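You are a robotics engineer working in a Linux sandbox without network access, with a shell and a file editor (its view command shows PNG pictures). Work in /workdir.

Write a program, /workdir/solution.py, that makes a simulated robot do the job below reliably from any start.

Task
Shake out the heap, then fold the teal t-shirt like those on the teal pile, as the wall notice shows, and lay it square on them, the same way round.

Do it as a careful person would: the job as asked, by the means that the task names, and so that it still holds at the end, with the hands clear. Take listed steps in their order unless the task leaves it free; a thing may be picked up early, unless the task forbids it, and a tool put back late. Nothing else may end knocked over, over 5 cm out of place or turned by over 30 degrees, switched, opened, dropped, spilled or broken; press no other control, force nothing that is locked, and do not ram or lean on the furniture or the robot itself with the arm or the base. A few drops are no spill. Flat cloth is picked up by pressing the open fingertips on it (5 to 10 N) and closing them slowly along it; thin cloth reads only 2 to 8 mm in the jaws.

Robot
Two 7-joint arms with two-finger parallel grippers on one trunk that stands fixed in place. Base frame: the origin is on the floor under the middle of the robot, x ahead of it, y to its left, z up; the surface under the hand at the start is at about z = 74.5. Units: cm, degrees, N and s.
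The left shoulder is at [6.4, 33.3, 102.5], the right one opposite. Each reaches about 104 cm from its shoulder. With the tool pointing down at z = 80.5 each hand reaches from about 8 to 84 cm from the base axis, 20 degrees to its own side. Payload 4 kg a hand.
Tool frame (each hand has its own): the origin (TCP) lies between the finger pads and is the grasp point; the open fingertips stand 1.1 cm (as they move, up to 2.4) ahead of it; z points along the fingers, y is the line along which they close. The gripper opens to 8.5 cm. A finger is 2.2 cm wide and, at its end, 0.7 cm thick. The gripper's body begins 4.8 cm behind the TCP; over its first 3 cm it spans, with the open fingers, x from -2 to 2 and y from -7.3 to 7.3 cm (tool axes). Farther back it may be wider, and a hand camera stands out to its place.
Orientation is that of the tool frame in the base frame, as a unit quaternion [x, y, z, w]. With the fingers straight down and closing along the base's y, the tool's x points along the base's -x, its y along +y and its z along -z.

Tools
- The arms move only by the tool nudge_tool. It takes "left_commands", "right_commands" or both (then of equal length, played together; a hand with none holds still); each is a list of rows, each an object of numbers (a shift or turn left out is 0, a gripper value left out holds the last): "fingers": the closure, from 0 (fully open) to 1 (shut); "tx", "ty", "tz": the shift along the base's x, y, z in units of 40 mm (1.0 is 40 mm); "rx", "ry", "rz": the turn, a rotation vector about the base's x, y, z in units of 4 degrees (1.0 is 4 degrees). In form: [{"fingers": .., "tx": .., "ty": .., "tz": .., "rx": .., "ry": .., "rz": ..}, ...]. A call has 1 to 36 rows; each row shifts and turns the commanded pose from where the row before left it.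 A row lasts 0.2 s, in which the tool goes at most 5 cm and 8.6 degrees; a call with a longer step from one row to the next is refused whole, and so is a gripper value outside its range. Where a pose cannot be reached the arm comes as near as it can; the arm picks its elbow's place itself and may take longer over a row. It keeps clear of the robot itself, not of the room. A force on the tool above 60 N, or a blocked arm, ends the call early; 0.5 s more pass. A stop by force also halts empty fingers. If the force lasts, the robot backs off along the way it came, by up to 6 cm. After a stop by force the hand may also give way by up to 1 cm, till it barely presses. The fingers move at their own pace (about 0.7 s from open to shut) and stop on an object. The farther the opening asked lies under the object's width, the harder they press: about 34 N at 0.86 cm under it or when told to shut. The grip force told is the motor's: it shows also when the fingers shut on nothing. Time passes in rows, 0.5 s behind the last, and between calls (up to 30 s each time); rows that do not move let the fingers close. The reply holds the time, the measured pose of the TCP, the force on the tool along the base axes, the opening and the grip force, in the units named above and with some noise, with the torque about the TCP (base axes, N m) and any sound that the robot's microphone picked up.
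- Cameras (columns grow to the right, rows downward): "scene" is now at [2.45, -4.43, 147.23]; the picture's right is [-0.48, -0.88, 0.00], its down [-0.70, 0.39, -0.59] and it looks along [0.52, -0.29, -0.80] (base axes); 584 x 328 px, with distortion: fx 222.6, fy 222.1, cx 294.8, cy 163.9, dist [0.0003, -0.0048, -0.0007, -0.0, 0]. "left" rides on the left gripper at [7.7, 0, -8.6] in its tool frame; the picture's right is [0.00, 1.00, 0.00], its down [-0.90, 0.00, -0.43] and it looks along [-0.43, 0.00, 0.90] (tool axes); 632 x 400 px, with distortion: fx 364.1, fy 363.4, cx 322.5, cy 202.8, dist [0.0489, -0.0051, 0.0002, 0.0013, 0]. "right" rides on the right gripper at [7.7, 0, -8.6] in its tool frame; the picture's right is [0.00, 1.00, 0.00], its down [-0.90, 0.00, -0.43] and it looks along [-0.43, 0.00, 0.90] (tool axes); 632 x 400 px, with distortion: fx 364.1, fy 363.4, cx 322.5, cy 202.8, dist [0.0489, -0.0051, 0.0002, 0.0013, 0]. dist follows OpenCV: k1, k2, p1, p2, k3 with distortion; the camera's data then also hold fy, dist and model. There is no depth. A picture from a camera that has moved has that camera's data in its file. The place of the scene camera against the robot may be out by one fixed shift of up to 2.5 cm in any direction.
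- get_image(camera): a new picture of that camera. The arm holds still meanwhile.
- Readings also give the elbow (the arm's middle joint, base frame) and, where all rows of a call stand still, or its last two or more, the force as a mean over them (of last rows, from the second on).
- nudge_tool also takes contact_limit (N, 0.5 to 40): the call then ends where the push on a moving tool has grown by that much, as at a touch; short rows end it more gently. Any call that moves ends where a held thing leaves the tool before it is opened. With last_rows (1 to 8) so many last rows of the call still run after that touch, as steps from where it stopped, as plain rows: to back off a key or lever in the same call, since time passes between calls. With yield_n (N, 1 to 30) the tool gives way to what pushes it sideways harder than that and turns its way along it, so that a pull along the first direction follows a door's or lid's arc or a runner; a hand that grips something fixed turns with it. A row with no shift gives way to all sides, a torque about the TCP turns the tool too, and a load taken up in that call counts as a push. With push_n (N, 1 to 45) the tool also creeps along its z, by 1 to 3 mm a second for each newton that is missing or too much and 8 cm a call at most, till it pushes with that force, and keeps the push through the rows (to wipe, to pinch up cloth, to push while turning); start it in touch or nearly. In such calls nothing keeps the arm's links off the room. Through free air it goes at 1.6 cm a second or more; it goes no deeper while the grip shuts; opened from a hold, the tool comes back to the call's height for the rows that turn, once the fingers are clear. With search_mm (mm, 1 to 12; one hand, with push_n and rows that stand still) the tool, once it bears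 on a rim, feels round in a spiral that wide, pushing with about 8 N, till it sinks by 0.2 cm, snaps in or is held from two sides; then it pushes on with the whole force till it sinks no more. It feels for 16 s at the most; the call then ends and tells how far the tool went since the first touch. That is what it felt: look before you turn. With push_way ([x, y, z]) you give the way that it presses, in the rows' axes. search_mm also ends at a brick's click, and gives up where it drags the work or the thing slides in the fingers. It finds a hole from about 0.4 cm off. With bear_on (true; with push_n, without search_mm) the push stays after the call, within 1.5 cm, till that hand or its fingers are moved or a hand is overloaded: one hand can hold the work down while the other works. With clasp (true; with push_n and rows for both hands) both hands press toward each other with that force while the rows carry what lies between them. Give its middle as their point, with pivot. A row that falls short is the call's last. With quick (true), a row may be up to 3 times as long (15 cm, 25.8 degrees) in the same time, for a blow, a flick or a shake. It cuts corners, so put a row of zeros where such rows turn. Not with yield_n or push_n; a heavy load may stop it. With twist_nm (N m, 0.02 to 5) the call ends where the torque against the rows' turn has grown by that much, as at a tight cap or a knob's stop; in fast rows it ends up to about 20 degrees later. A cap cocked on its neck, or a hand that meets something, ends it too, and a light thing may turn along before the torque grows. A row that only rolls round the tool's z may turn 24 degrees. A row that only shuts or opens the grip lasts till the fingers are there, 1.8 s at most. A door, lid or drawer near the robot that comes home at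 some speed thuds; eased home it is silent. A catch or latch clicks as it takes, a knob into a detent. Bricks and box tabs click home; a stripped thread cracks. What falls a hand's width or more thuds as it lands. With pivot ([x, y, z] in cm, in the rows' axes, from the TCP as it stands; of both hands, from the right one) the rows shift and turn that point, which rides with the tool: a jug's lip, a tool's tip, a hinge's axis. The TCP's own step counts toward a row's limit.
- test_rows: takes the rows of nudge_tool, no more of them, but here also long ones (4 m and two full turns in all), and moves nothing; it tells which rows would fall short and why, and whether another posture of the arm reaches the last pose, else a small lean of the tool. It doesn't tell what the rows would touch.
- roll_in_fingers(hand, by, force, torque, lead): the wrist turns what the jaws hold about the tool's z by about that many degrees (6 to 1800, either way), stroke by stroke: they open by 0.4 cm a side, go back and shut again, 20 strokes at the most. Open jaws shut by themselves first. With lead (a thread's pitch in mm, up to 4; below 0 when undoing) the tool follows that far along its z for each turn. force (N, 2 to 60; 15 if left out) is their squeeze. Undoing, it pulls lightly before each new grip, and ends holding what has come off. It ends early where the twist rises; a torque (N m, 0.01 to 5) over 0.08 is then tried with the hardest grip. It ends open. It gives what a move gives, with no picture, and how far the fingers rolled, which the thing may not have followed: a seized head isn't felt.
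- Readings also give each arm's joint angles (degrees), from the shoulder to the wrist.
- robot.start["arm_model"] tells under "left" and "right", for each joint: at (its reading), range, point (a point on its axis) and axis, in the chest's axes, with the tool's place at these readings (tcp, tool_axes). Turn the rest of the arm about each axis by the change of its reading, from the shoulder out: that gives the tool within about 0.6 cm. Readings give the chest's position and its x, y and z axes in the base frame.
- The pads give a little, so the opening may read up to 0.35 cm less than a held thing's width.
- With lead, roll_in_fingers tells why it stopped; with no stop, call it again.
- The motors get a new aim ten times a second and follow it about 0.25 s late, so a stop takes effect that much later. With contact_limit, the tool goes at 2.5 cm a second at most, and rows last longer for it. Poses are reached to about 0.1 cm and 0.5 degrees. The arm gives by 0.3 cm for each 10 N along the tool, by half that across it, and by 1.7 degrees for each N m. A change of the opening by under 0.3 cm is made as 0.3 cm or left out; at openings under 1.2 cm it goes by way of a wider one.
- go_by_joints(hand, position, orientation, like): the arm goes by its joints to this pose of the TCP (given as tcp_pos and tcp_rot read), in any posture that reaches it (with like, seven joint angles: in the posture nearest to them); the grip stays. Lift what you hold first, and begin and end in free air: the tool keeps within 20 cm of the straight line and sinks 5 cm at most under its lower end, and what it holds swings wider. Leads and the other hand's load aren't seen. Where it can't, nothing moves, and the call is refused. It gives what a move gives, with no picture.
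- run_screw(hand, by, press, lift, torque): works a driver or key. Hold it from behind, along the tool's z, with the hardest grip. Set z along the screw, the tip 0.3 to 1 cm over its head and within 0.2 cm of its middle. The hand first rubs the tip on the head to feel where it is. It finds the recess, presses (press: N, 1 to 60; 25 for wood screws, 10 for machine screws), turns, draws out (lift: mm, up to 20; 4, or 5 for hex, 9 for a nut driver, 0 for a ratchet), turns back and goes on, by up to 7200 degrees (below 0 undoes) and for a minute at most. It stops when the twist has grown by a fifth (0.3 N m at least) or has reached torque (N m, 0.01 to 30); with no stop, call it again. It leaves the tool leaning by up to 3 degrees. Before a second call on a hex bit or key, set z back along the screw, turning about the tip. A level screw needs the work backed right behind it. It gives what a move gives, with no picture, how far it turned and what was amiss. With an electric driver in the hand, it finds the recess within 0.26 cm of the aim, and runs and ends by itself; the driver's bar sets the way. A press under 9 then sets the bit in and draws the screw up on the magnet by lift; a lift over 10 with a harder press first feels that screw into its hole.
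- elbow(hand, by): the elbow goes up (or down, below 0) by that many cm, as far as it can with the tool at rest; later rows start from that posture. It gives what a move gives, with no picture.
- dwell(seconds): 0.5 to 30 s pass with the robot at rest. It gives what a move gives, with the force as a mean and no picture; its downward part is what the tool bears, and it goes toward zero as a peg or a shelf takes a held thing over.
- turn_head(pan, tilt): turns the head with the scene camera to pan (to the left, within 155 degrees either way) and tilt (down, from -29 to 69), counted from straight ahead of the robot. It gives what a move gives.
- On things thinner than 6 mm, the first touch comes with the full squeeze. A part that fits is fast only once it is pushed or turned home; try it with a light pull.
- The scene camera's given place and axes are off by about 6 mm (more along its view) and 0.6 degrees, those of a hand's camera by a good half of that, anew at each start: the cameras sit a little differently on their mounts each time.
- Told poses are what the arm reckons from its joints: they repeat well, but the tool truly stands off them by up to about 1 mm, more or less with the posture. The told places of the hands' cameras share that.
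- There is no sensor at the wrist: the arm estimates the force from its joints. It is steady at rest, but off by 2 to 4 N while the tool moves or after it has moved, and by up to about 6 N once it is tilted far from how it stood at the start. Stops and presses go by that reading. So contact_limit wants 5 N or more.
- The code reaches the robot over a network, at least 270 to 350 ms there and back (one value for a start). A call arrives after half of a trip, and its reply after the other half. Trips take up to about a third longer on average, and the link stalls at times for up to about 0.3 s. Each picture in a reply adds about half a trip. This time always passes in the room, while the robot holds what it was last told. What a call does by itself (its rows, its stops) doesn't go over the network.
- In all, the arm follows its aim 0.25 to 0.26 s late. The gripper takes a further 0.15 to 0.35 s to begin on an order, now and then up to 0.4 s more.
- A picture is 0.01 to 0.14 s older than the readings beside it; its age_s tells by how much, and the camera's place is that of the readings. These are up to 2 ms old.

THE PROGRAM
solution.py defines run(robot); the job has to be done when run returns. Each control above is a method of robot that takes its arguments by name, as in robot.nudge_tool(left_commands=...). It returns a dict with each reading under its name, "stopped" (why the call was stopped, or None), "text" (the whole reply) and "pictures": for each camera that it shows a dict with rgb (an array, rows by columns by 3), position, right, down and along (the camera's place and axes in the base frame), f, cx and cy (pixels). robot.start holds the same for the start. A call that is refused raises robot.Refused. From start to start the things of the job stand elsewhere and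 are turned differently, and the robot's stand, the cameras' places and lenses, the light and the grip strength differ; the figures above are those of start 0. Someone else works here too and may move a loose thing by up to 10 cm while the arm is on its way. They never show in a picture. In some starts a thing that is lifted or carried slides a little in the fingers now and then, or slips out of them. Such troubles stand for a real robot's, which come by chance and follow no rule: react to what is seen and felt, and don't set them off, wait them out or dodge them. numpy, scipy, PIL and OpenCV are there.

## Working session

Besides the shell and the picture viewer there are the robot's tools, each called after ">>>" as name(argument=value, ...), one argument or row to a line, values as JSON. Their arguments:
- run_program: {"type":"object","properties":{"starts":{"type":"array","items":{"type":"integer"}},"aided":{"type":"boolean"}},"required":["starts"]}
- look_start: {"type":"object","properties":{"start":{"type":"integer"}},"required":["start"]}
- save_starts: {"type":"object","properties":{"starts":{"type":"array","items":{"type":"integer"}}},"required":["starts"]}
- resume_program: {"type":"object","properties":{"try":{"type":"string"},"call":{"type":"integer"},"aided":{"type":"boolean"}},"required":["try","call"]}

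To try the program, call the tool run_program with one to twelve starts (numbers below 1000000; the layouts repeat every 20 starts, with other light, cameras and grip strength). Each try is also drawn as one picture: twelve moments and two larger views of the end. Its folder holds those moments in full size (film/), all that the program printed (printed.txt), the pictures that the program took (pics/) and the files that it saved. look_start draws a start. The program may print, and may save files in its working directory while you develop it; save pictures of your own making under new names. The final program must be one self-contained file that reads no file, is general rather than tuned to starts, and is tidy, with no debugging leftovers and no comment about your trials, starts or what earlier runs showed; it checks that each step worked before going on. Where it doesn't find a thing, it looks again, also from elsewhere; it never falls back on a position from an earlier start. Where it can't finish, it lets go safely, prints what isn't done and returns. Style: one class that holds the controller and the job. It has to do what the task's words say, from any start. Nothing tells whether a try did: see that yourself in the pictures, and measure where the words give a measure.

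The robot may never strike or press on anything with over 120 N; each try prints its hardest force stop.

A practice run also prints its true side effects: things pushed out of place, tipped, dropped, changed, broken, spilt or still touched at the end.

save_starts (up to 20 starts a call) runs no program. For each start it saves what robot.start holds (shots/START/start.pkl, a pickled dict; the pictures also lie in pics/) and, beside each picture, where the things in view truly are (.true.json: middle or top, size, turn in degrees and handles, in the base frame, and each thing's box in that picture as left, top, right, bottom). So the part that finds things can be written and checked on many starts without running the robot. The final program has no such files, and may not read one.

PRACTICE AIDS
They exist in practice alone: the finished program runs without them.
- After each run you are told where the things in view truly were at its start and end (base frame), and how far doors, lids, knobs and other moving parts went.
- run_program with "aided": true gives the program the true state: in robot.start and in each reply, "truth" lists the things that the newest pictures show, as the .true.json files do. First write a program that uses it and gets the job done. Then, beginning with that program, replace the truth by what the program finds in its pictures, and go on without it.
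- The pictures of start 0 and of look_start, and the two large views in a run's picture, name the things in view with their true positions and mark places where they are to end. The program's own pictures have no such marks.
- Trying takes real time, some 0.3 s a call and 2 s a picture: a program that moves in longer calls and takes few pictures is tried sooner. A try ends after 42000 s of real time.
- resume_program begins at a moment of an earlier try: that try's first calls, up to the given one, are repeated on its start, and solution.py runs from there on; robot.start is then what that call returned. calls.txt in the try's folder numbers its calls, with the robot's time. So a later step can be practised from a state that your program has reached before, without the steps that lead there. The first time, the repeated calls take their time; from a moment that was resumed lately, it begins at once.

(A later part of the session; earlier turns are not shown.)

View /workdir/dev/o.png

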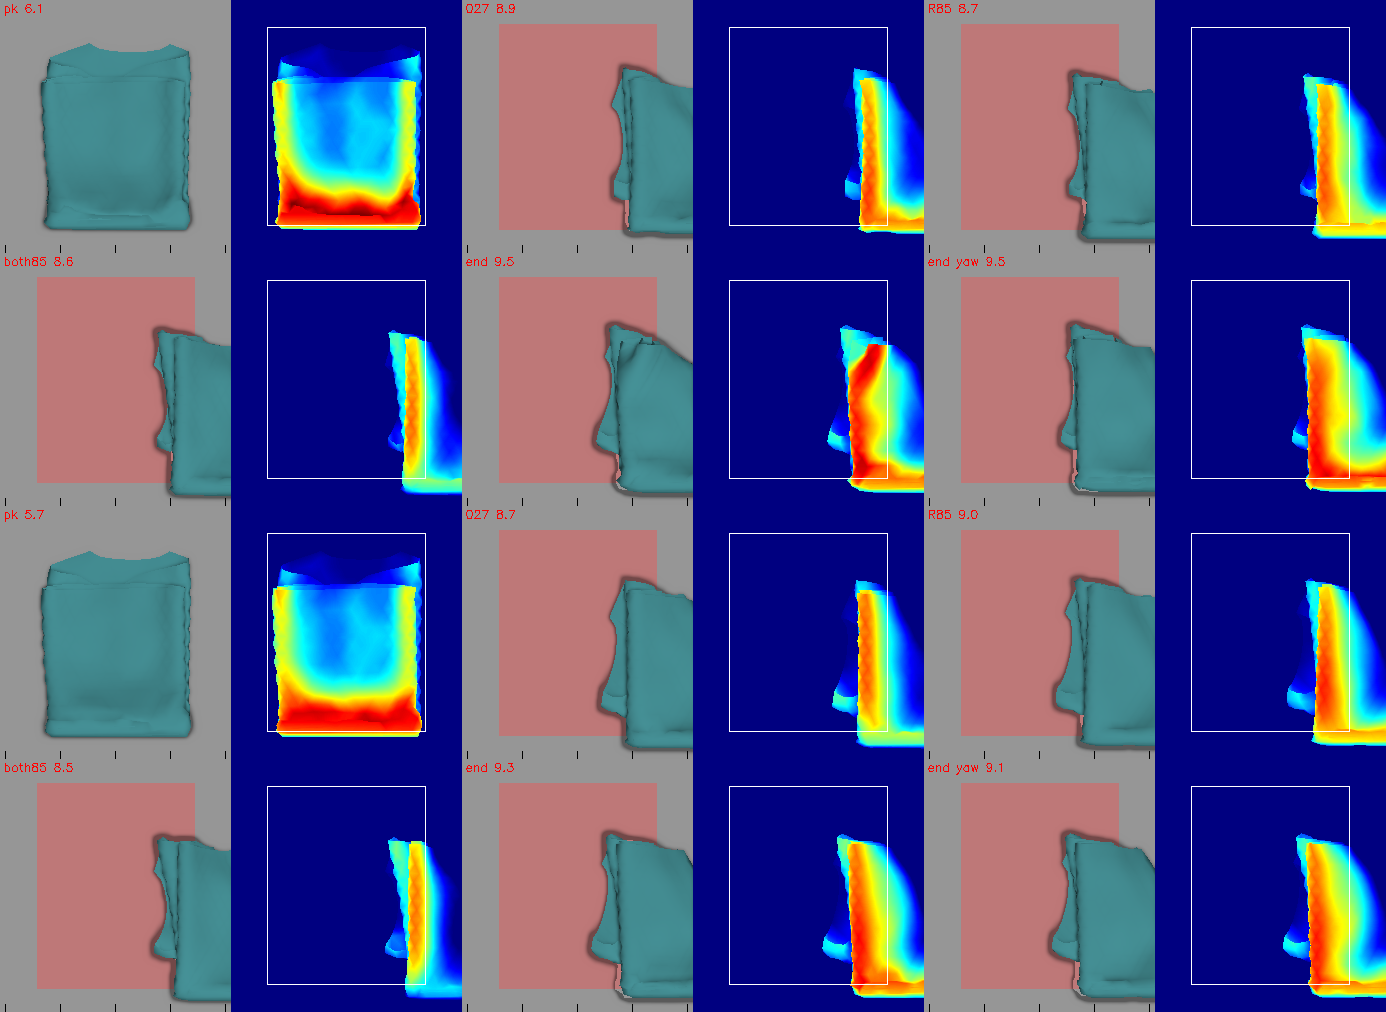

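```bash
cd /workdir/dev; wc -l src/*.py; cat src/a_base.py
```

```text
  337 src/a_base.py
  150 src/b_ctl.py
   51 src/c_grip.py
   73 src/d1_open.py
   92 src/d2_fold.py
   49 src/e_pile.py
   64 src/f_stack.py
   77 src/g_job.py
    4 src/z_run.py
  897 total
"""Shake out the teal t-shirt, fold it as the wall notice shows and lay it on the pile.

Places are given in the table's frame: u runs to the right along the table, v away from the
robot and z up from its top, in cm. A *frame* is (u, v, turn) of a thing lying on the table.
A *pose* of a hand is (u, v, z) of its shut fingertips, their lean from straight down toward
u and v, and the heading of the hand's camera, in degrees.

Only the right hand reaches the pile, and it takes two hands to lay the folded shirt down flat.
So the pile is slid to where both reach, and slid back with the shirt on it.
"""
import re
from types import SimpleNamespace

import cv2
import numpy as np
from scipy import ndimage
from scipy.spatial.transform import Rotation
from scipy.stats import siegelslopes

L, R = "left", "right"
AXES = np.array([[-1, -1, 0], [1, -1, 0], [0, 0, 2 ** .5]]) / 2 ** .5   # u, v, z in the base frame
ORIGIN = np.array([0, 0, 74.5])
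NEAR_EDGE, BACK_EDGE = 48.6, 120.5
SHOULDER = {L: AXES @ ([6.4, 33.3, 102.5] - ORIGIN), R: AXES @ ([6.4, -33.3, 102.5] - ORIGIN)}
UPPER_ARM, FOREARM, HAND, FINGERTIP = 42.08, 31.44, 33.35, 2.4
ELBOW_ROLL = {L: -8, R: -18}            # the third joint's angle in the posture that the arms keep
OPEN, EMPTY = 8.5, 0.15                 # openings: widest, and less than any cloth reads

PARKED = np.array([-28, 38, 16, 1, 15, 85])      # the left hand's pose when it is not needed

# One half of the flat shirt, from the middle of its hem, and the size of a folded one.
HEM, PIT, CUFF, TIP = (25, 0), (25.3, 40), (30, 38.8), (37, 50.5)
SLEEVE_TOP, SHOULDER_END, NECK, NAPE = (30, 56.3), (20.5, 61.2), (7.4, 65.8), (2.5, 64.1)
WIDTH, LENGTH, PILE_TOP = 28.6, 36.0, 3.9
STRIP = 27.8                            # the width with the sides in; the last fold spreads it

OPENED = np.array([-3, 53, -6])         # the frame in which the shirt is laid out to be looked over
LAID = np.array([-10.5, 53, 0])         # the frame in which it is laid out for folding
PACKAGE = np.array([-22.5, 72.5, 9])    # the frame from which the folded shirt is turned over
ATTEMPTS, LAYS = 4, 5

SIDE_Z, SIDE_STROKE, SIDE_OPEN, TIP_BITE = (2., 2.8), 4.5, 2.2, 1.
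HEM_END, HEM_HEIGHT, HEM_STROKE, HEM_OPEN = 73.7, 3, 3.5, 2.2
FLIP_GRIP, FLIP_SWEEP = {L: (5.5, 2.35, 18), R: (5.5, 2.35, 18)}, 0
FLIP_NEAR, FLIP_HEIGHT, FLIP_INSET, FLIP_STROKE, FLIP_OPEN = 4, 6.8, 2.5, 5.5, 2

# The map that pictures are drawn onto.
PIXELS = 4.0
MAP_U, MAP_V = np.meshgrid(np.arange(-66, 104, 1 / PIXELS), np.arange(36, 121, 1 / PIXELS))
MAP_CORNER = np.array([MAP_U[0, 0], MAP_V[0, 0]])


def unit(azimuth):
    angle = np.radians(azimuth)
    return np.stack([np.cos(angle), np.sin(angle)], -1)


def bearing(way):
    return np.degrees(np.arctan2(way[..., 1], way[..., 0]))


def place(frame, points):
    """Where points given in a frame (or in each of many frames) lie on the table."""
    frame, points = np.asarray(frame, float), np.asarray(points, float)
    if frame.ndim > 1 and points.ndim > 1:
        frame = frame[:, None]
    turn = frame[..., 2]
    return frame[..., :2] + points[..., :1] * unit(turn) + points[..., 1:] * unit(turn + 90)


def within(frame, points):
    """Points on the table, as seen from a frame."""
    return place([0, 0, -frame[2]], np.asarray(points) - frame[:2])


def outline(corners, side=1, step=1.0):
    """Evenly spaced points and their outward normals along an anticlockwise polyline."""
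    corners = np.array(corners, float)
    run = np.r_[0, np.cumsum(np.linalg.norm(np.diff(corners, axis=0), axis=1))]
    marks = np.arange(step / 2, run[-1], step)
    points = np.stack([np.interp(marks, run, corners[:, k]) for k in (0, 1)], 1)
    normals = unit(bearing(np.gradient(points, axis=0)) - 90)
    return np.stack([points, normals]) * [side, 1]


# ---------------------------------------------------------------- poses of the hands

def pose(at, height, azimuth=90.0, tilt=0.0, heading=None):
    """Fingertips over `at`, leaning by `tilt` toward `azimuth`."""
    return np.r_[at[:2], height, tilt * unit(azimuth), azimuth if heading is None else heading]


def shifted(p, way=(0, 0), up=0.0):
    return p + np.r_[way, up, 0, 0, 0]


def attitude(p):
    """The tool's axes (as columns) in the table's frame."""
    p = np.asarray(p)
    lean = Rotation.from_rotvec(np.radians(np.stack([p[..., 4], -p[..., 3], 0 * p[..., 3]], -1)))
    down = Rotation.from_euler("xz", np.stack([0 * p[..., 5] + 180, p[..., 5]], -1), degrees=True)
    return (lean * down).as_matrix()


def pose_from(tips, axes, near):
    """The pose of these tool axes, with its heading unwound to lie near `near`."""
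    lean = np.degrees(np.arccos(np.clip(-axes[2, 2], -1, 1))) * unit(bearing(axes[:, 2]))
    heading = -bearing((attitude(np.r_[tips, lean, 0]).T @ axes)[:, 0])
    return np.r_[tips, lean, (heading - near + 180) % 360 - 180 + near]


def pointing(lean):
    tilt = np.radians(np.linalg.norm(lean, axis=-1, keepdims=True))
    return np.concatenate([np.sin(tilt) * unit(bearing(lean)), -np.cos(tilt)], -1)


def strain(hand, tips, way):
    """How far the elbow and the wrist go beyond their easy range with the fingers along `way`."""
    wrist = np.asarray(tips) - HAND * way - SHOULDER[hand]
    out = np.hypot(wrist[..., 0], wrist[..., 1])
    span = np.hypot(out, wrist[..., 2])
    elbow = np.arccos(np.clip((span ** 2 - UPPER_ARM ** 2 - FOREARM ** 2) / (2 * UPPER_ARM * FOREARM), -1, 1))
    slope = np.arctan2(out, wrist[..., 2]) + elbow \
        - np.arctan2(FOREARM * np.sin(elbow), UPPER_ARM + FOREARM * np.cos(elbow))
    outward = (way[..., :2] * wrist[..., :2]).sum(-1) / out
    bend = np.degrees(np.arccos(np.clip(np.sin(slope) * outward + np.cos(slope) * way[..., 2], -1, 1)))
    bend *= np.sign(np.cos(slope) * outward - np.sin(slope) * way[..., 2])
    excess = [20 * (span - 71.2), 6 * (np.degrees(elbow) - 141), 3 * (10 - bend), 3 * (bend - 105), 3 * (12 - out)]
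    return np.maximum(excess, 0).sum(0)


def eased(hand, p):
    """The pose, leaning more or less where the arm needs it."""
    way = p[3:5] + 8 * unit(bearing(p[:2] - SHOULDER[hand][:2]))
    more = np.arange(-60, 100, .5)
    leans = p[3:5] + more[:, None] * unit(bearing(way))
    return np.r_[p[:3], leans[np.argmin(np.abs(more) + strain(hand, p[:3], pointing(leans)))], p[5]]


def fingertip_retreat(gap):
    """How far open fingertips stand behind shut ones."""
    return 1.3 * (gap / OPEN) ** 2.6


def stance(hand, at, closing, gap, height=0.0, scoop=0.0, pitch=0.0, heading=None, firm=False):
    """A reachable pose whose lower fingertip rests at `height`, the jaws' middle over `at`.

    The jaws close along azimuth `closing` (if `firm`, exactly; else the tips are kept level
    instead). They lean by `scoop` that way, and by about `pitch` toward the camera's heading.
    """
    wanted = bearing(at - SHOULDER[hand][:2]) if heading is None else heading
    square = closing + 90 + 180 * np.round((wanted - closing - 90) / 180)
    swing, bank = ([0.], np.arange(-10, 11, 2.)) if firm else (np.arange(-60, 61, 2.), [0.])
    swing, bank, nod = (g.ravel() for g in np.meshgrid(swing, bank, np.arange(-30, 66, 1.)))
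    sideways = (bank + scoop) * np.sign(unit(closing) @ unit(square + 90))
    axes = Rotation.from_euler("yxz", np.c_[nod, 180 + sideways, square + swing], degrees=True).as_matrix()
    cost = np.abs(swing) + 1.5 * np.abs(bank) + .7 * np.abs(nod - pitch)
    axes = axes[np.argmin(cost + strain(hand, np.r_[at, height + 1], axes[:, :, 2]))]
    tips = np.r_[at, height] + fingertip_retreat(gap) * axes[:, 2]
    tips[:2] += .8 * np.clip(4 * axes[2, 0], -1, 1) * axes[:2, 0]
    tips[2] += 1.1 * abs(axes[2, 0]) + (gap / 2 + .7) * abs(axes[2, 1])
    return pose_from(tips, axes, square)


def abreast(near, far, span):
    """The far hand's poses, each moved along v until it is `span` from the near hand's."""
    near, far = np.array(near), np.array(far)
    far[:, 1] = near[:, 1] + np.sqrt(span ** 2 - (far[:, 0] - near[:, 0]) ** 2 - (far[:, 2] - near[:, 2]) ** 2)
    return {L: near, R: far}


def arc(start, end, rise):
    """Waypoints that carry a held edge over from one pose to another."""
    shape = (.1, .4), (.4, 1), (.6, 1), (.88, .5), (1, 0)
    return [shifted(start + (end - start) * share, up=rise * part) for share, part in shape]


# ---------------------------------------------------------------- pictures

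def project(picture, points):
    """Pixel places of points given in the table's frame."""
    camera = np.array([picture[k] for k in ("right", "down", "along")], float)
    seen = (points @ AXES + ORIGIN - np.array(picture["position"], float)) @ camera.T
    x, y = (seen[..., k] / np.maximum(seen[..., 2], 1e-3) for k in (0, 1))
    k1, k2, p1, p2, k3 = picture["dist"]
    r2 = np.minimum(x * x + y * y, 4)
    radial = 1 + k1 * r2 + k2 * r2 ** 2 + k3 * r2 ** 3
    return (picture["f"] * (x * radial + 2 * p1 * x * y + p2 * (r2 + 2 * x * x)) + picture["cx"],
            picture["fy"] * (y * radial + p1 * (r2 + 2 * y * y) + 2 * p2 * x * y) + picture["cy"])


def unhidden(picture, gap):
    """The pixels of a hand's camera that its own fingers leave free."""
    free = np.ones(picture["rgb"].shape[:2], np.float32)
    tip = FINGERTIP + .1 - fingertip_retreat(gap)
    profile = (-.15, tip), (1.2, tip), (-.15, -3), (2.2, -1.5), (4.5, -5)
    for side in (-1, 1):
        finger = np.array([[x, side * (gap / 2 + y), z] for x in (-1.3, 1.3) for y, z in profile])
        seen = (finger - [7.7, 0, -8.6]) @ np.array([[0, 1, 0], [-.9, 0, -.43], [-.43, 0, .9]]).T
        pixels = seen[:, :2] / seen[:, 2:] * picture["f"] + [picture["cx"], picture["cy"]]
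        cv2.fillConvexPoly(free, cv2.convexHull(pixels.astype(np.int32)), 0)
    free[:3] = 0
    return cv2.erode(free, np.ones((9, 9)))


def top_view(picture, gap, height):
    """A hand's picture on the map, for things at this height: what is seen, and what is teal."""
    cols, rows = (a.astype(np.float32) for a in project(picture, np.dstack([MAP_U, MAP_V, 0 * MAP_U + height])))
    rgb = cv2.remap(cv2.GaussianBlur(picture["rgb"].astype(np.float32), (0, 0), .7), cols, rows, cv2.INTER_LINEAR)
    seen = cv2.remap(unhidden(picture, gap), cols, rows, cv2.INTER_LINEAR) > .99
    hue = np.log((rgb[..., 1] + rgb[..., 2]) / 2 + 6) - np.log(rgb[..., 0] + 6)
    on_table = seen & (MAP_V > NEAR_EDGE + 1.5)
    table_hue = min(np.percentile(hue[on_table], 20), .2) if on_table.any() else 0
    teal = ndimage.binary_opening(seen & (hue > table_hue + .2))
    foot = AXES @ (picture["position"] - ORIGIN)
    slant = np.where(seen, np.hypot(MAP_U - foot[0], MAP_V - foot[1]) / foot[2], np.inf)
    return SimpleNamespace(rgb=rgb, seen=seen, teal=teal, slant=slant)


def merged(views):
    """One map from several, each place taken from the view that looks down on it most steeply."""
    best = np.argmin([view.slant for view in views], axis=0)
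    rows, cols = np.indices(best.shape)
    return SimpleNamespace(**{name: np.array([vars(view)[name] for view in views])[best, rows, cols]
                              for name in vars(views[0])})


def patch(view, near, least=40):
    """The patch of cloth nearest to a place, with its rim and the distance from that; or None."""
    away, nearest = ndimage.distance_transform_edt(~view.seen, return_indices=True)
    labels, _ = ndimage.label(ndimage.binary_fill_holes(view.teal[tuple(nearest)] & (away < 6 * PIXELS)))
    large = np.bincount(labels[view.seen], minlength=labels.max() + 1) > least * PIXELS ** 2
    large[0] = False
    if not large.any():
        return None
    mask = labels == labels.flat[np.argmin(np.where(large[labels], np.hypot(MAP_U - near[0], MAP_V - near[1]), 1e9))]
    outside = ndimage.distance_transform_edt(~mask) - ndimage.distance_transform_edt(mask) + mask - .5
    outside = ndimage.gaussian_filter(outside / PIXELS, 1)
    rim = max(cv2.findContours(mask.astype(np.uint8), cv2.RETR_EXTERNAL, cv2.CHAIN_APPROX_NONE)[0], key=len)
    rim = outline(rim[::-1, 0] / PIXELS + MAP_CORNER, step=.5)[0]
    return SimpleNamespace(
        mask=mask, seen=view.seen.astype(np.float32), outside=outside, slope=np.gradient(outside, 1 / PIXELS)[::-1],
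        rim=rim, points=np.c_[MAP_U[mask], MAP_V[mask]], area=mask.sum() / PIXELS ** 2,
        printed=(mask & view.seen & ~view.teal).sum() / PIXELS ** 2)


def sample(field, points):
    cells = (np.asarray(points) - MAP_CORNER) * PIXELS
    return ndimage.map_coordinates(field, [cells[..., 1], cells[..., 0]], order=1, mode="nearest")


def fit(cloth, shape, guesses, tolerance=.8):
    """The frame in which an outline best follows the patch's rim, and the share of it that does."""
    frames = np.atleast_2d(np.array(guesses, float))
    for scale in (4, 3, 2, 2, 1.5, 1, 1, tolerance, tolerance, tolerance, None):
        points = place(frames, shape[0])
        miss, seen = sample(cloth.outside, points), sample(cloth.seen, points) > .9
        slope = np.stack([sample(s, points) for s in cloth.slope], -1)
        alike = seen & ((slope * place(frames * [0, 0, 1], shape[1])).sum(-1) > .3)
        if scale:
            arm = points - frames[:, None, :2]
            rate = np.dstack([slope, np.radians(slope[..., 1] * arm[..., 0] - slope[..., 0] * arm[..., 1])])
            weight = alike / (1 + (miss / scale) ** 2) ** 2
            normal = np.einsum("gp,gpi,gpj->gij", weight, rate, rate) + np.diag([.2, .2, .02])
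            frames = frames - np.linalg.solve(normal, np.einsum("gp,gpi,gp->gi", weight, rate, miss)[..., None])[..., 0]
    share = (alike * np.exp(-(miss / tolerance) ** 2 / 2)).sum(1) / np.maximum(seen.sum(1), .7 * seen.shape[1])
    return frames[np.argmax(share)], share.max()


def edge_along(cloth, start, azimuth, reach):
    """Where a line from inside the patch leaves it, if that is in view; else None."""
    line = start + np.arange(0, reach, .05)[:, None] * unit(azimuth)
    beyond = np.nonzero(sample(cloth.outside, line) > 0)[0]
    if len(beyond) and beyond[0] and sample(cloth.seen, line[beyond[:1]])[0] > .9:
        return line[beyond[0]]
    return None


def fold_line(cloth, frame, side, stations):
    """The frame along a long edge of the patch, and how far anything sticks out beyond it."""
    edge = [edge_along(cloth, place(frame, [0, y]), frame[2] + 90 - 90 * side, 45) for y in stations]
    edge = [point for point in edge if point is not None]
    if len(edge) < len(stations) / 2:
        raise RuntimeError("the shirt's edge is not in view")
    across, along = within(frame, edge).T
    slope, offset = siegelslopes(across, along)
    line = np.r_[place(frame, [offset, 0]), frame[2] - np.degrees(np.arctan(slope))]
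    return line, np.max(side * within(line, edge)[:, 0])


def protrusion(cloth, near=None):
    """The end of the lobe that sticks out most from a heap (near a place), and where it points."""
    depth = -cloth.outside
    radius = min(7, depth.max() - 1)
    beyond = ndimage.distance_transform_edt(depth < radius) / PIXELS
    rim = cloth.rim[(sample(cloth.seen, cloth.rim) > .9) & (cloth.rim[:, 1] > NEAR_EDGE + 2)]
    off = 0 if near is None else np.maximum(np.linalg.norm(rim - near, axis=1) - 8, 0)
    tip = rim[np.argmax(sample(beyond, rim) - off)]
    return tip, outward(cloth, tip)


def outward(cloth, tip):
    """The azimuth in which the patch points at a place on its rim."""
    return bearing(tip - cloth.points[np.linalg.norm(cloth.points - tip, axis=1) < 8].mean(0))


def around(frame, shift, turn):
    """Guesses near a frame, turned about the middle of the shirt's body."""
    middle = np.array([0, 35])
    return [np.r_[place(frame, middle) + [du, dv] - place([0, 0, frame[2] + dt], middle), frame[2] + dt]
            for du in (-shift, 0, shift) for dv in (-shift, 0, shift) for dt in (-turn, 0, turn)]


def sleeve(side):
    """The outline of one sleeve, on to beyond the neck."""
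    beyond = np.array([NAPE, NECK, np.add(NECK, SHOULDER_END) / 2]) * [-1, 1]
    return outline([CUFF, TIP, SLEEVE_TOP, SHOULDER_END, NECK, NAPE, *beyond], side)


def flank(side):
    return outline([(10, 0), HEM, (PIT[0], PIT[1] - 5)], side)


def sleeve_top(frame, side):
    """The grip on the upper edge of a sleeve that lies in this frame."""
    return dict(at=place(frame, [29 * side, 53.3]), closing=frame[2] - 15 * side, gap=5.5, pitch=10)


def box(cloth):
    """The frame and the size of the upright rectangle that a folded shirt fills."""
    def spans(turn, share):
        return np.percentile(place([0, 0, -turn], cloth.rim), [share, 100 - share], axis=0)
    turn = min(np.arange(-40, 40, .5), key=lambda t: np.prod(np.diff(spans(t, 4), axis=0)))
    low, high = np.c_[spans(turn, 9)[:, 0], spans(turn, 1.5)[:, 1]]
    return np.r_[place([0, 0, turn], (low + high) / 2), turn], high - low
```

```bash
cd /workdir/dev; cat src/b_ctl.py src/c_grip.py
```

```text
class ShirtFolder:
    """Drives the two arms and does the job. A step that goes wrong raises RuntimeError."""

    def __init__(self, robot):
        self.robot = robot
        self.reading = robot.start
        self.poses = {}                 # where each hand will be once the queued rows have run
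        self.rows = []                  # per row: hand -> (pose, opening or None)
        self.pile = None                # the pile's frame when last seen
        self.home = None                # the pile's own frame, while it stands elsewhere
        self.package = None             # the folded shirt's frame and size
        self.end = None                 # a place near which an end of the shirt was left
        self.stacked = False            # whether the shirt may lie on the pile
        for hand in (L, R):
            self.resync(hand)

    # ------------------------------------------------------------ moving

    def measured(self, hand):
        """The place of the hand's TCP and its axes, in the base frame."""
        return np.array(self.reading[hand + "_tcp_pos"]), Rotation.from_quat(self.reading[hand + "_tcp_rot"]).as_matrix()

    def resync(self, hand):
        tcp, axes = self.measured(hand)
        tips = AXES @ (tcp + FINGERTIP * axes[:, 2] - ORIGIN)
        self.poses[hand] = pose_from(tips, AXES @ axes, self.poses[hand][5] if hand in self.poses else 90)

    def gap(self, hand):
        return self.reading[hand + "_finger_gap"]

    def holds(self, hand):
        return EMPTY < self.gap(hand) < 1.4

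    def go(self, paths, step=4.8, turn=8.0, gaps=None):
        """Queue a joint move of the hands through their waypoints (or to a single pose)."""
        paths = {hand: list(np.atleast_2d(path)) for hand, path in paths.items()}
        count = max(map(len, paths.values()))
        fine, effort = {}, 1e-9
        for hand, path in paths.items():
            path = [self.poses[hand]] * (count + 1 - len(path)) + path
            between = [eased(hand, p) for a, b in zip(path, path[1:]) for p in np.linspace(a, b, 17)[1:]]
            fine[hand] = np.array(path[:1] + between)
            axes = attitude(fine[hand])
            shifts = np.linalg.norm(np.diff(fine[hand][:, :3] - FINGERTIP * axes[:, :, 2], axis=0), axis=1)
            turns = np.degrees(Rotation.from_matrix(axes[1:] @ axes[:-1].transpose(0, 2, 1)).magnitude())
            effort = np.maximum(effort, np.maximum(shifts / step, turns / turn))
            self.poses[hand] = fine[hand][-1]
        run = np.r_[0, np.cumsum(effort)]
        for mark in np.linspace(0, run[-1], int(np.ceil(run[-1])) + 1)[1:]:
            self.rows.append({hand: (np.array([np.interp(mark, run, column) for column in fine[hand].T]),
                                     (gaps or {}).get(hand)) for hand in paths})

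    def creep(self, gaps, count, way=(0, 0), up=.05):
        """Queue rows that barely move, while the fingers go to these openings."""
        for _ in range(count):
            for hand in gaps:
                self.poses[hand] = shifted(self.poses[hand], way, up)
            self.rows.append({hand: (self.poses[hand], gap) for hand, gap in gaps.items()})

    def commands(self, hand, rows, longest):
        tcp, axes = self.measured(hand)
        commands = []
        for row in rows:
            p, gap = row.get(hand, (None, None))
            shift = turn = np.zeros(3)
            if p is not None:
                aim = AXES.T @ attitude(p)
                shift = p[:3] @ AXES + ORIGIN - FINGERTIP * aim[:, 2] - tcp
                turn = Rotation.from_matrix(aim @ axes.T).as_rotvec(degrees=True)
                shift = shift * min(1, 4.98 * longest / (np.linalg.norm(shift) + 1e-9))
                turn = turn * min(1, 8.55 * longest / (np.linalg.norm(turn) + 1e-9))
                tcp, axes = tcp + shift, Rotation.from_rotvec(turn, degrees=True).as_matrix() @ axes
            commands.append(dict(zip(("tx", "ty", "tz", "rx", "ry", "rz"), (np.r_[shift, turn] / 4).tolist())))
            if gap is not None:
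                commands[-1]["fingers"] = float(1 - gap / OPEN)
        return commands

    def play(self, closing=(), **options):
        """Run the queued rows, and check that the hands got there and kept what they held."""
        rows, self.rows = self.rows, []
        while rows:
            part = rows[:int(np.ceil(len(rows) / np.ceil(len(rows) / 36)))]
            hands = [hand for hand in (L, R) if any(hand in row for row in part)]
            self.reading = self.robot.nudge_tool(
                **{hand + "_commands": self.commands(hand, part, 3 if options.get("quick") else 1) for hand in hands},
                **options)
            stop, text = self.reading["stopped"], self.reading["text"]
            row = re.search(r"(?:stopped in|arm can:) row (\d+)", text)
            short = re.search(r"short by ([\d.]+) cm", text)
            trouble = None
            if any(self.gap(hand) < EMPTY for hand in (L, R) if hand not in closing):
                trouble = "the cloth slipped out of the fingers"
            elif "out of reach" in text:
                trouble = None if row and short and float(short.group(1)) < 2.5 else "a place is out of reach"
            elif stop and "contact_limit" not in options and not (row and "left the tool" in text):
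                trouble = f"a move was stopped: {stop}"
            if trouble or "contact_limit" in options:
                for hand in (L, R):
                    self.resync(hand)
                if trouble:
                    raise RuntimeError(trouble)
                return
            rows = rows[max(1, int(row.group(1)) - (not short)) if row else len(part):]

    # ------------------------------------------------------------ looking

    def view(self, hand, height=.4):
        return top_view(self.robot.get_image(camera=hand)["pictures"][hand], self.gap(hand), height)

    def look(self, spots, height=.4, park=True):
        """Bring the right hand over these places, open, and return what its camera sees."""
        views = []
        for spot in np.atleast_2d(spots) - [0, 6]:
            here = self.poses[R]
            azimuth = np.clip(bearing(spot - SHOULDER[R][:2]) + 5, 62, 95)
            paths = {R: [shifted(here, up=max(0, 14 - here[2])), pose(spot, 51, azimuth, 22, 90)]}
            if park and not np.allclose(self.poses[L], PARKED, atol=2):
                paths[L] = self.aside()
            self.go(paths, gaps={R: OPEN})
            self.play()
            views.append(self.view(R, height))
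        for hand in (L, R) if park else (R,):
            self.straighten(hand)
        return merged(views)

    def straighten(self, hand):
        """Bring the elbow high and a little outward, out of the other arm's way."""
        like = np.array(self.reading[hand + "_joint angles"], float)
        roll = ELBOW_ROLL[hand]
        if abs(like[2] - roll) < (12 if hand == L else 20):
            return
        tips, bend = self.poses[hand], np.radians(like[3])
        wrist = (tips[:3] - HAND * pointing(tips[3:5]) - SHOULDER[hand]) @ AXES
        pitch = np.arctan2(np.hypot(*wrist[:2]), wrist[2]) - np.arctan2(np.sin(bend), UPPER_ARM / FOREARM + np.cos(bend))
        swing = np.degrees(np.arctan2(FOREARM * np.sin(bend) * np.sin(np.radians(roll)), np.hypot(*wrist[:2])))
        like[[0, 1, 2, 4]] = bearing(wrist) * (1 if hand == R else -1) + swing, np.degrees(pitch), roll, -roll
        try:
            self.reading = self.robot.go_by_joints(hand=hand, position=list(self.reading[hand + "_tcp_pos"]),
                                                   orientation=list(self.reading[hand + "_tcp_rot"]), like=like.tolist())
        except self.robot.Refused:
            self.reading = self.robot.elbow(hand=hand, by=20)

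    def shirt_in(self, view, near):
        """The patch of cloth nearest to a place, leaving out the pile."""
        across, along = within(self.pile, np.dstack([MAP_U, MAP_V])).transpose(2, 0, 1)
        view.seen &= (across < -WIDTH / 2 - 2) | (across > WIDTH / 2 + 6) | (np.abs(along) > LENGTH / 2 + 4)
        cloth = patch(view, near)
        if cloth is None:
            raise RuntimeError("the shirt is not in view")
        return cloth

    # ------------------------------------------------------------ gripping

    def bear(self, hands, force):
        """Lower or raise fingertips that touch until they press with about this force."""
        for _ in range(5):
            lack = {hand: force - self.reading[hand + "_ft_force"][2] for hand in hands}
            moves = {hand: shifted(self.poses[hand], up=-np.clip(n / 18, -1, .4))
                     for hand, n in lack.items() if abs(n) > 5}
            if not moves:
                return
            self.go(moves)
            self.play()

    def pinch(self, grips, force=8.0, rise=2.0, sweep=(0, 0)):
        """Press the open fingertips on the cloth and close them; try wider if they come up empty.

        `grips` holds the arguments of each hand's stance.
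        """
        for wider in (0, 1.5, 3):
            opening = {hand: grip["gap"] + wider for hand, grip in grips.items()}
            spots = {hand: stance(hand, **{**grip, "gap": opening[hand]}) for hand, grip in grips.items()}
            if wider:
                self.creep(opening, 4)
            else:
                self.go({hand: shifted(p, up=8) for hand, p in spots.items()}, gaps=opening)
            self.go({hand: shifted(p, up=2) for hand, p in spots.items()})
            self.go({hand: shifted(p, up=-force / 25) for hand, p in spots.items()}, step=1.5)
            self.play()
            self.bear(spots, force)
            if np.any(sweep):
                self.go({hand: shifted(self.poses[hand], sweep) for hand in spots}, step=1)
            self.creep(dict.fromkeys(spots, 0), 5, (.03, .03), .02)
            self.go({hand: shifted(self.poses[hand], up=rise + force / 25) for hand in spots})
            self.play(closing=spots)
            grips = {hand: grip for hand, grip in grips.items() if not self.holds(hand)}
            if not grips:
                return
        raise RuntimeError("the fingers did not get hold of the cloth")

    def release(self, hands, azimuth, stroke=0.0, gap=3.5):
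        """Queue: open a little, stroke the held edge out toward `azimuth`, and rise."""
        self.creep(dict.fromkeys(hands, gap), 4, .15 * unit(azimuth), .02)
        if stroke:
            self.go({hand: shifted(self.poses[hand], stroke * unit(azimuth)) for hand in hands}, step=2)
        self.go({hand: shifted(self.poses[hand], up=6) for hand in hands})

    def aside(self):
        """The left hand's way to its place off the table."""
        here = self.poses[L]
        return [np.r_[(here[:2] + PARKED[:2]) / 2, max(here[2], 15), (here[3:] + PARKED[3:]) / 2], PARKED]
```

```bash
cd /workdir/dev; cat src/d1_open.py src/d2_fold.py
```

```text
    # ------------------------------------------------------------ shaking out

    def find_heap(self):
        """The shirt's patch, seen from right above, wherever it lies on the table."""
        for near in np.array([(-10, 75), (-35, 75), (20, 75), (-10, 102)], float):
            try:
                middle = self.shirt_in(self.look(near, 1.0), near).points.mean(0)
            except RuntimeError:
                continue
            return self.shirt_in(self.look(np.clip(middle, (-30, 62), (30, 95)), 1.0), middle)
        raise RuntimeError("the shirt is not on the table")

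    def hang_and_shake(self):
        """Lift the heap by an end that sticks out, shake it, and lay it down full length."""
        tip, azimuth = protrusion(self.find_heap(), self.end)
        self.end = None
        self.pinch({R: dict(at=tip - 2.8 * unit(azimuth), closing=azimuth + 90, gap=6, height=.2)})
        top = pose((-36, 68), 80, 135, 80)
        self.go({R: [shifted(self.poses[R], up=22), top]})
        self.play()
        for _ in range(3):
            self.go({R: shifted(top, (4, 0), -7)}, step=14, turn=24)
            self.creep({R: 0}, 1)
            self.go({R: top}, step=14, turn=24)
            self.creep({R: 0}, 1)
        self.play(quick=True)
        self.go({R: [pose((-2, 65), 46, 110, 40), pose((31, 64), 11, 80, 0)]})
        self.go({L: pose((-31, 52), 30, 90, 30)}, gaps={L: OPEN})
        self.play()

    def spread_by_the_ends(self):
        """Take the other end too, and lay the shirt down hanging between the hands."""
        cloth = self.shirt_in(self.view(L, 1.0), (-25, 64))
        tail = self.end = cloth.rim[np.argmin(cloth.rim[:, 0])]
        if np.linalg.norm(tail - self.poses[R][:2]) < 52:
            raise RuntimeError("the shirt was not held by an end")
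        azimuth = outward(cloth, tail)
        self.pinch({L: dict(at=tail - 3 * unit(azimuth), closing=azimuth + 90, gap=6.5, height=.2)})
        span = np.linalg.norm(self.poses[R][:2] - self.poses[L][:2]) + 4
        right = np.sqrt(span ** 2 - 12 ** 2) - 34
        self.go({L: [pose((-32, 68), 22, 92, 50), pose((-34, 77), 51.5, 95, 88), pose((-34, 77), 43, 95, 80),
                     pose((-34, 54), 12, 95, 30), pose((-34, 49), 4, 95, 20)],
                 R: [pose((right - 2, 78), 25, 90, 30), pose((right, 89), 53.5, 112, 70), pose((right, 89), 45, 108, 60),
                     pose((right, 63), 13, 80, 5), pose((right, 58), 5, 70, 0)]})
        self.release([R], -90, gap=5)

    def lay_by_a_side(self):
        """Take the sleeve that now lies free, and lay the shirt down to the right, collar away."""
        held, dropped = self.poses[L][:2], self.poses[R][:2]
        way, diagonal = bearing(dropped - held), bearing(np.add(TIP, HEM))
        cloth = self.shirt_in(self.look((-2, 78), park=False), (0, 70))
        fits = []
        for side, end in ((-1, HEM), (1, TIP)):         # the left hand has a corner of the hem, or a sleeve
            turn = way + side * (diagonal + 12)
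            guess = np.r_[held - place([0, 0, turn], [2.5 - end[0], end[1]]), turn]
            fits.append(fit(cloth, sleeve(side), around(guess, 5, 12)))
        (frame, share), (_, mirrored) = fits
        if share < max(.5, mirrored):
            self.end = cloth.rim[np.argmax(cloth.rim @ unit(way + 90))]
            raise RuntimeError("no sleeve lies free beside the corner that is held")
        self.end = None
        self.pinch({R: sleeve_top(frame, -1)})
        self.lay_to_the_right(50.5)

    def lay_to_the_right(self, span):
        """Hang the shirt from the side that the hands hold, and lay it down with that side on the right."""
        self.go(abreast([pose((-28, 52), 24, 90, 35), pose((-32, 45), 58, 92, 55)],
                        [pose((-20, 0), 30, 95, 50), pose((-42, 0), 68, 122, 80)], span))
        self.creep({L: 0, R: 0}, 2)
        self.go(abreast([pose((-29, 55), 45, 90, 45), pose((9, 55.5), 10, 70, 30), pose((16, 55.5), 4, 65, 30)],
                        [pose((-25, 0), 53, 110, 70), pose((20, 0), 11, 88, 28), pose((27, 0), 4, 84, 25)], span))
        self.release((L, R), 0, gap=4.5)

    # ------------------------------------------------------------ folding

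    def find_side(self, side, guess):
        """One side of the shirt: its frames, the grips on its hem and its sleeve, and if it lies flat."""
        spots = place(guess, [[14 * side, 8], [0, 30], [20 * side, 50]])
        cloth = self.shirt_in(self.look(np.maximum(spots, (-20, 60))), place(guess, [0, 35]))
        body, body_share = fit(cloth, flank(side), around(guess, 5, 8))
        arm, arm_share = fit(cloth, sleeve(side), around(body, 3, 8))
        out = body[2] + 90 - 90 * side
        corner = edge_along(cloth, place(body, [17 * side, 2.5]), out, 11)
        if min(body_share, arm_share) < .45 or corner is None:
            raise RuntimeError("the shirt does not lie open")
        tip = cloth.rim[np.argmin(np.linalg.norm(cloth.rim - place(arm, [side * (TIP[0] + 4), TIP[1]]), axis=1))]
        grips = {hand: dict(at=edge - bite * unit(out), closing=body[2], gap=4.5, pitch=10)
                 for hand, edge, bite in ((L, corner, 1.1), (R, tip, TIP_BITE))}
        tucked = TIP[0] - side * within(arm, tip)[0]
        slack = within(arm, corner)[1] - 2.5
        return SimpleNamespace(side=side, cloth=cloth, body=body, arm=arm, grips=grips, tucked=max(tucked, 0),
                               slack=np.clip(slack, 0, 2.5), flat=min(body_share, arm_share) > .6 and tucked < 6.5 and slack < 5.5)

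    def take_side(self, found, grips):
        """Pinch a side with both hands. Returns how far apart they then hold it taut."""
        self.pinch(grips, rise=1.5)
        return np.linalg.norm(grips[R]["at"] - grips[L]["at"]) + found.slack + .3

    def fold_sides(self):
        """Lay the shirt out until it lies flat and face down, and fold both sides in."""
        for _ in range(LAYS):
            found = self.find_side(-1, OPENED)
            if found.flat and found.cloth.printed < 20:
                self.fold_left_side(found)
                found = self.find_side(1, LAID)
                if found.flat and self.fold_right_side(found):
                    return
            self.lay_to_the_right(self.take_side(found, {**found.grips, R: sleeve_top(found.arm, found.side)}))
        raise RuntimeError("the shirt does not come to lie flat")

    def fold_left_side(self, found):
        """Lift the shirt by its left side, lay it out smooth, and fold that side in."""
        span, short = self.take_side(found, found.grips), found.tucked
        u, v = LAID[:2] + (0, 3)
        near = [pose((u + 2, v), 25, 80, 30), pose((u + 16, v), 52, 72, 50), pose((u + 27, v), 60, 66, 55),
                pose((u + 26.5, v), 46, 68, 45), pose((u - 9, v), 9, 85, 20), pose((u - 19.5, v), 3.5, 90, 20)]
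        far = [pose((u - 6, 0), 34, 100, 45), pose((u + 19, 0), 67, 92, 65), pose((u + 43, 0), 75, 85, 70),
               pose((u + 28, 0), 60, 88, 55), pose((u - 11, 0), 21, 100, 45), pose((u - 28.5 + .4 * short, 0), 12, 112, 50)]
        self.go(abreast(near, [shifted(p, up=-.93 * short) for p in far], span))
        self.play()
        ends = abreast([pose((u - 11, v), SIDE_Z[0], 90, 15)], [pose((u + 2 - short, 0), SIDE_Z[1], 98, 40)], span - .3)
        self.go({hand: arc(self.poses[hand], ends[hand][0], rise) for hand, rise in ((L, 2), (R, 5))}, step=3.5)
        self.release((L, R), 0, stroke=SIDE_STROKE, gap=SIDE_OPEN)

    def fold_right_side(self, found):
        """Fold the other side in along the first fold, if that one is straight and well placed."""
        line, bulge = fold_line(found.cloth, found.body, -1, np.arange(4, 57, 2))
        middle = within(line, [found.body[:2], place(found.arm, [0, NAPE[1]])])[:, 0]
        if bulge > 2 or np.abs(middle - STRIP / 2).max() > 3:
            return False
        self.take_side(found, found.grips)
        paths = {}
        for hand, height, rise in ((L, SIDE_Z[0], 3), (R, SIDE_Z[1], 8)):
            across, along = within(line, found.grips[hand]["at"])
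            end = np.r_[place(line, [2 * (STRIP + 1) - across, along]), height, self.poses[hand][3:]]
            paths[hand] = arc(self.poses[hand], end, rise)
        self.go(paths, step=3.5)
        self.release((L, R), line[2] + 180, stroke=SIDE_STROKE, gap=SIDE_OPEN)
        return True

    def fold_hem(self):
        """Draw the shirt nearer by its hem, and lay the hem up to the shoulders."""
        cloth = self.shirt_in(self.look(place(LAID, [[0, 50], [0, 30], [0, 10]]), .8), place(LAID, [0, 33]))
        frame, size = box(cloth)
        frame[:2] = place(frame, [0, -size[1] / 2])
        lines, bulges = zip(*(fold_line(cloth, frame, side, np.arange(4, 57, 2)) for side in (-1, 1)))
        widths = within(lines[0], place(lines[1], [[0, 4], [0, 56]]))[:, 0]
        if np.abs(widths - STRIP).max() > 3 or max(bulges) > 2.5 or abs(size[1] - NECK[1]) > 4:
            raise RuntimeError("the sides are not folded in neatly")
        turn, grips = np.mean(lines, 0)[2], {}
        for hand, line, side in zip((L, R), lines, (-1, 1)):
            edge = edge_along(cloth, place(line, [-2 * side, 6]), turn - 90, 10)
            if edge is None:
                raise RuntimeError("the hem is not in view")
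            grips[hand] = dict(at=edge + .6 * unit(turn + 90), closing=turn + 90, gap=4, scoop=6, firm=True, heading=180)
        self.pinch(grips)
        paths, up = {}, unit(turn + 90) / unit(turn + 90)[1]
        for hand, side in ((L, -1), (R, 1)):
            at = grips[hand]["at"] + .3 * side * unit(turn)
            paths[hand] = [pose(at + (v - at[1]) * up, height, heading=self.poses[hand][5])
                           for v, height in ((43, 9), (29.5, 23), (46, 25), (61, 16), (HEM_END, HEM_HEIGHT))]
        paths[R][-1][4] = -20
        self.go(paths, step=4)
        self.release((L, R), turn + 90, stroke=HEM_STROKE, gap=HEM_OPEN)
```

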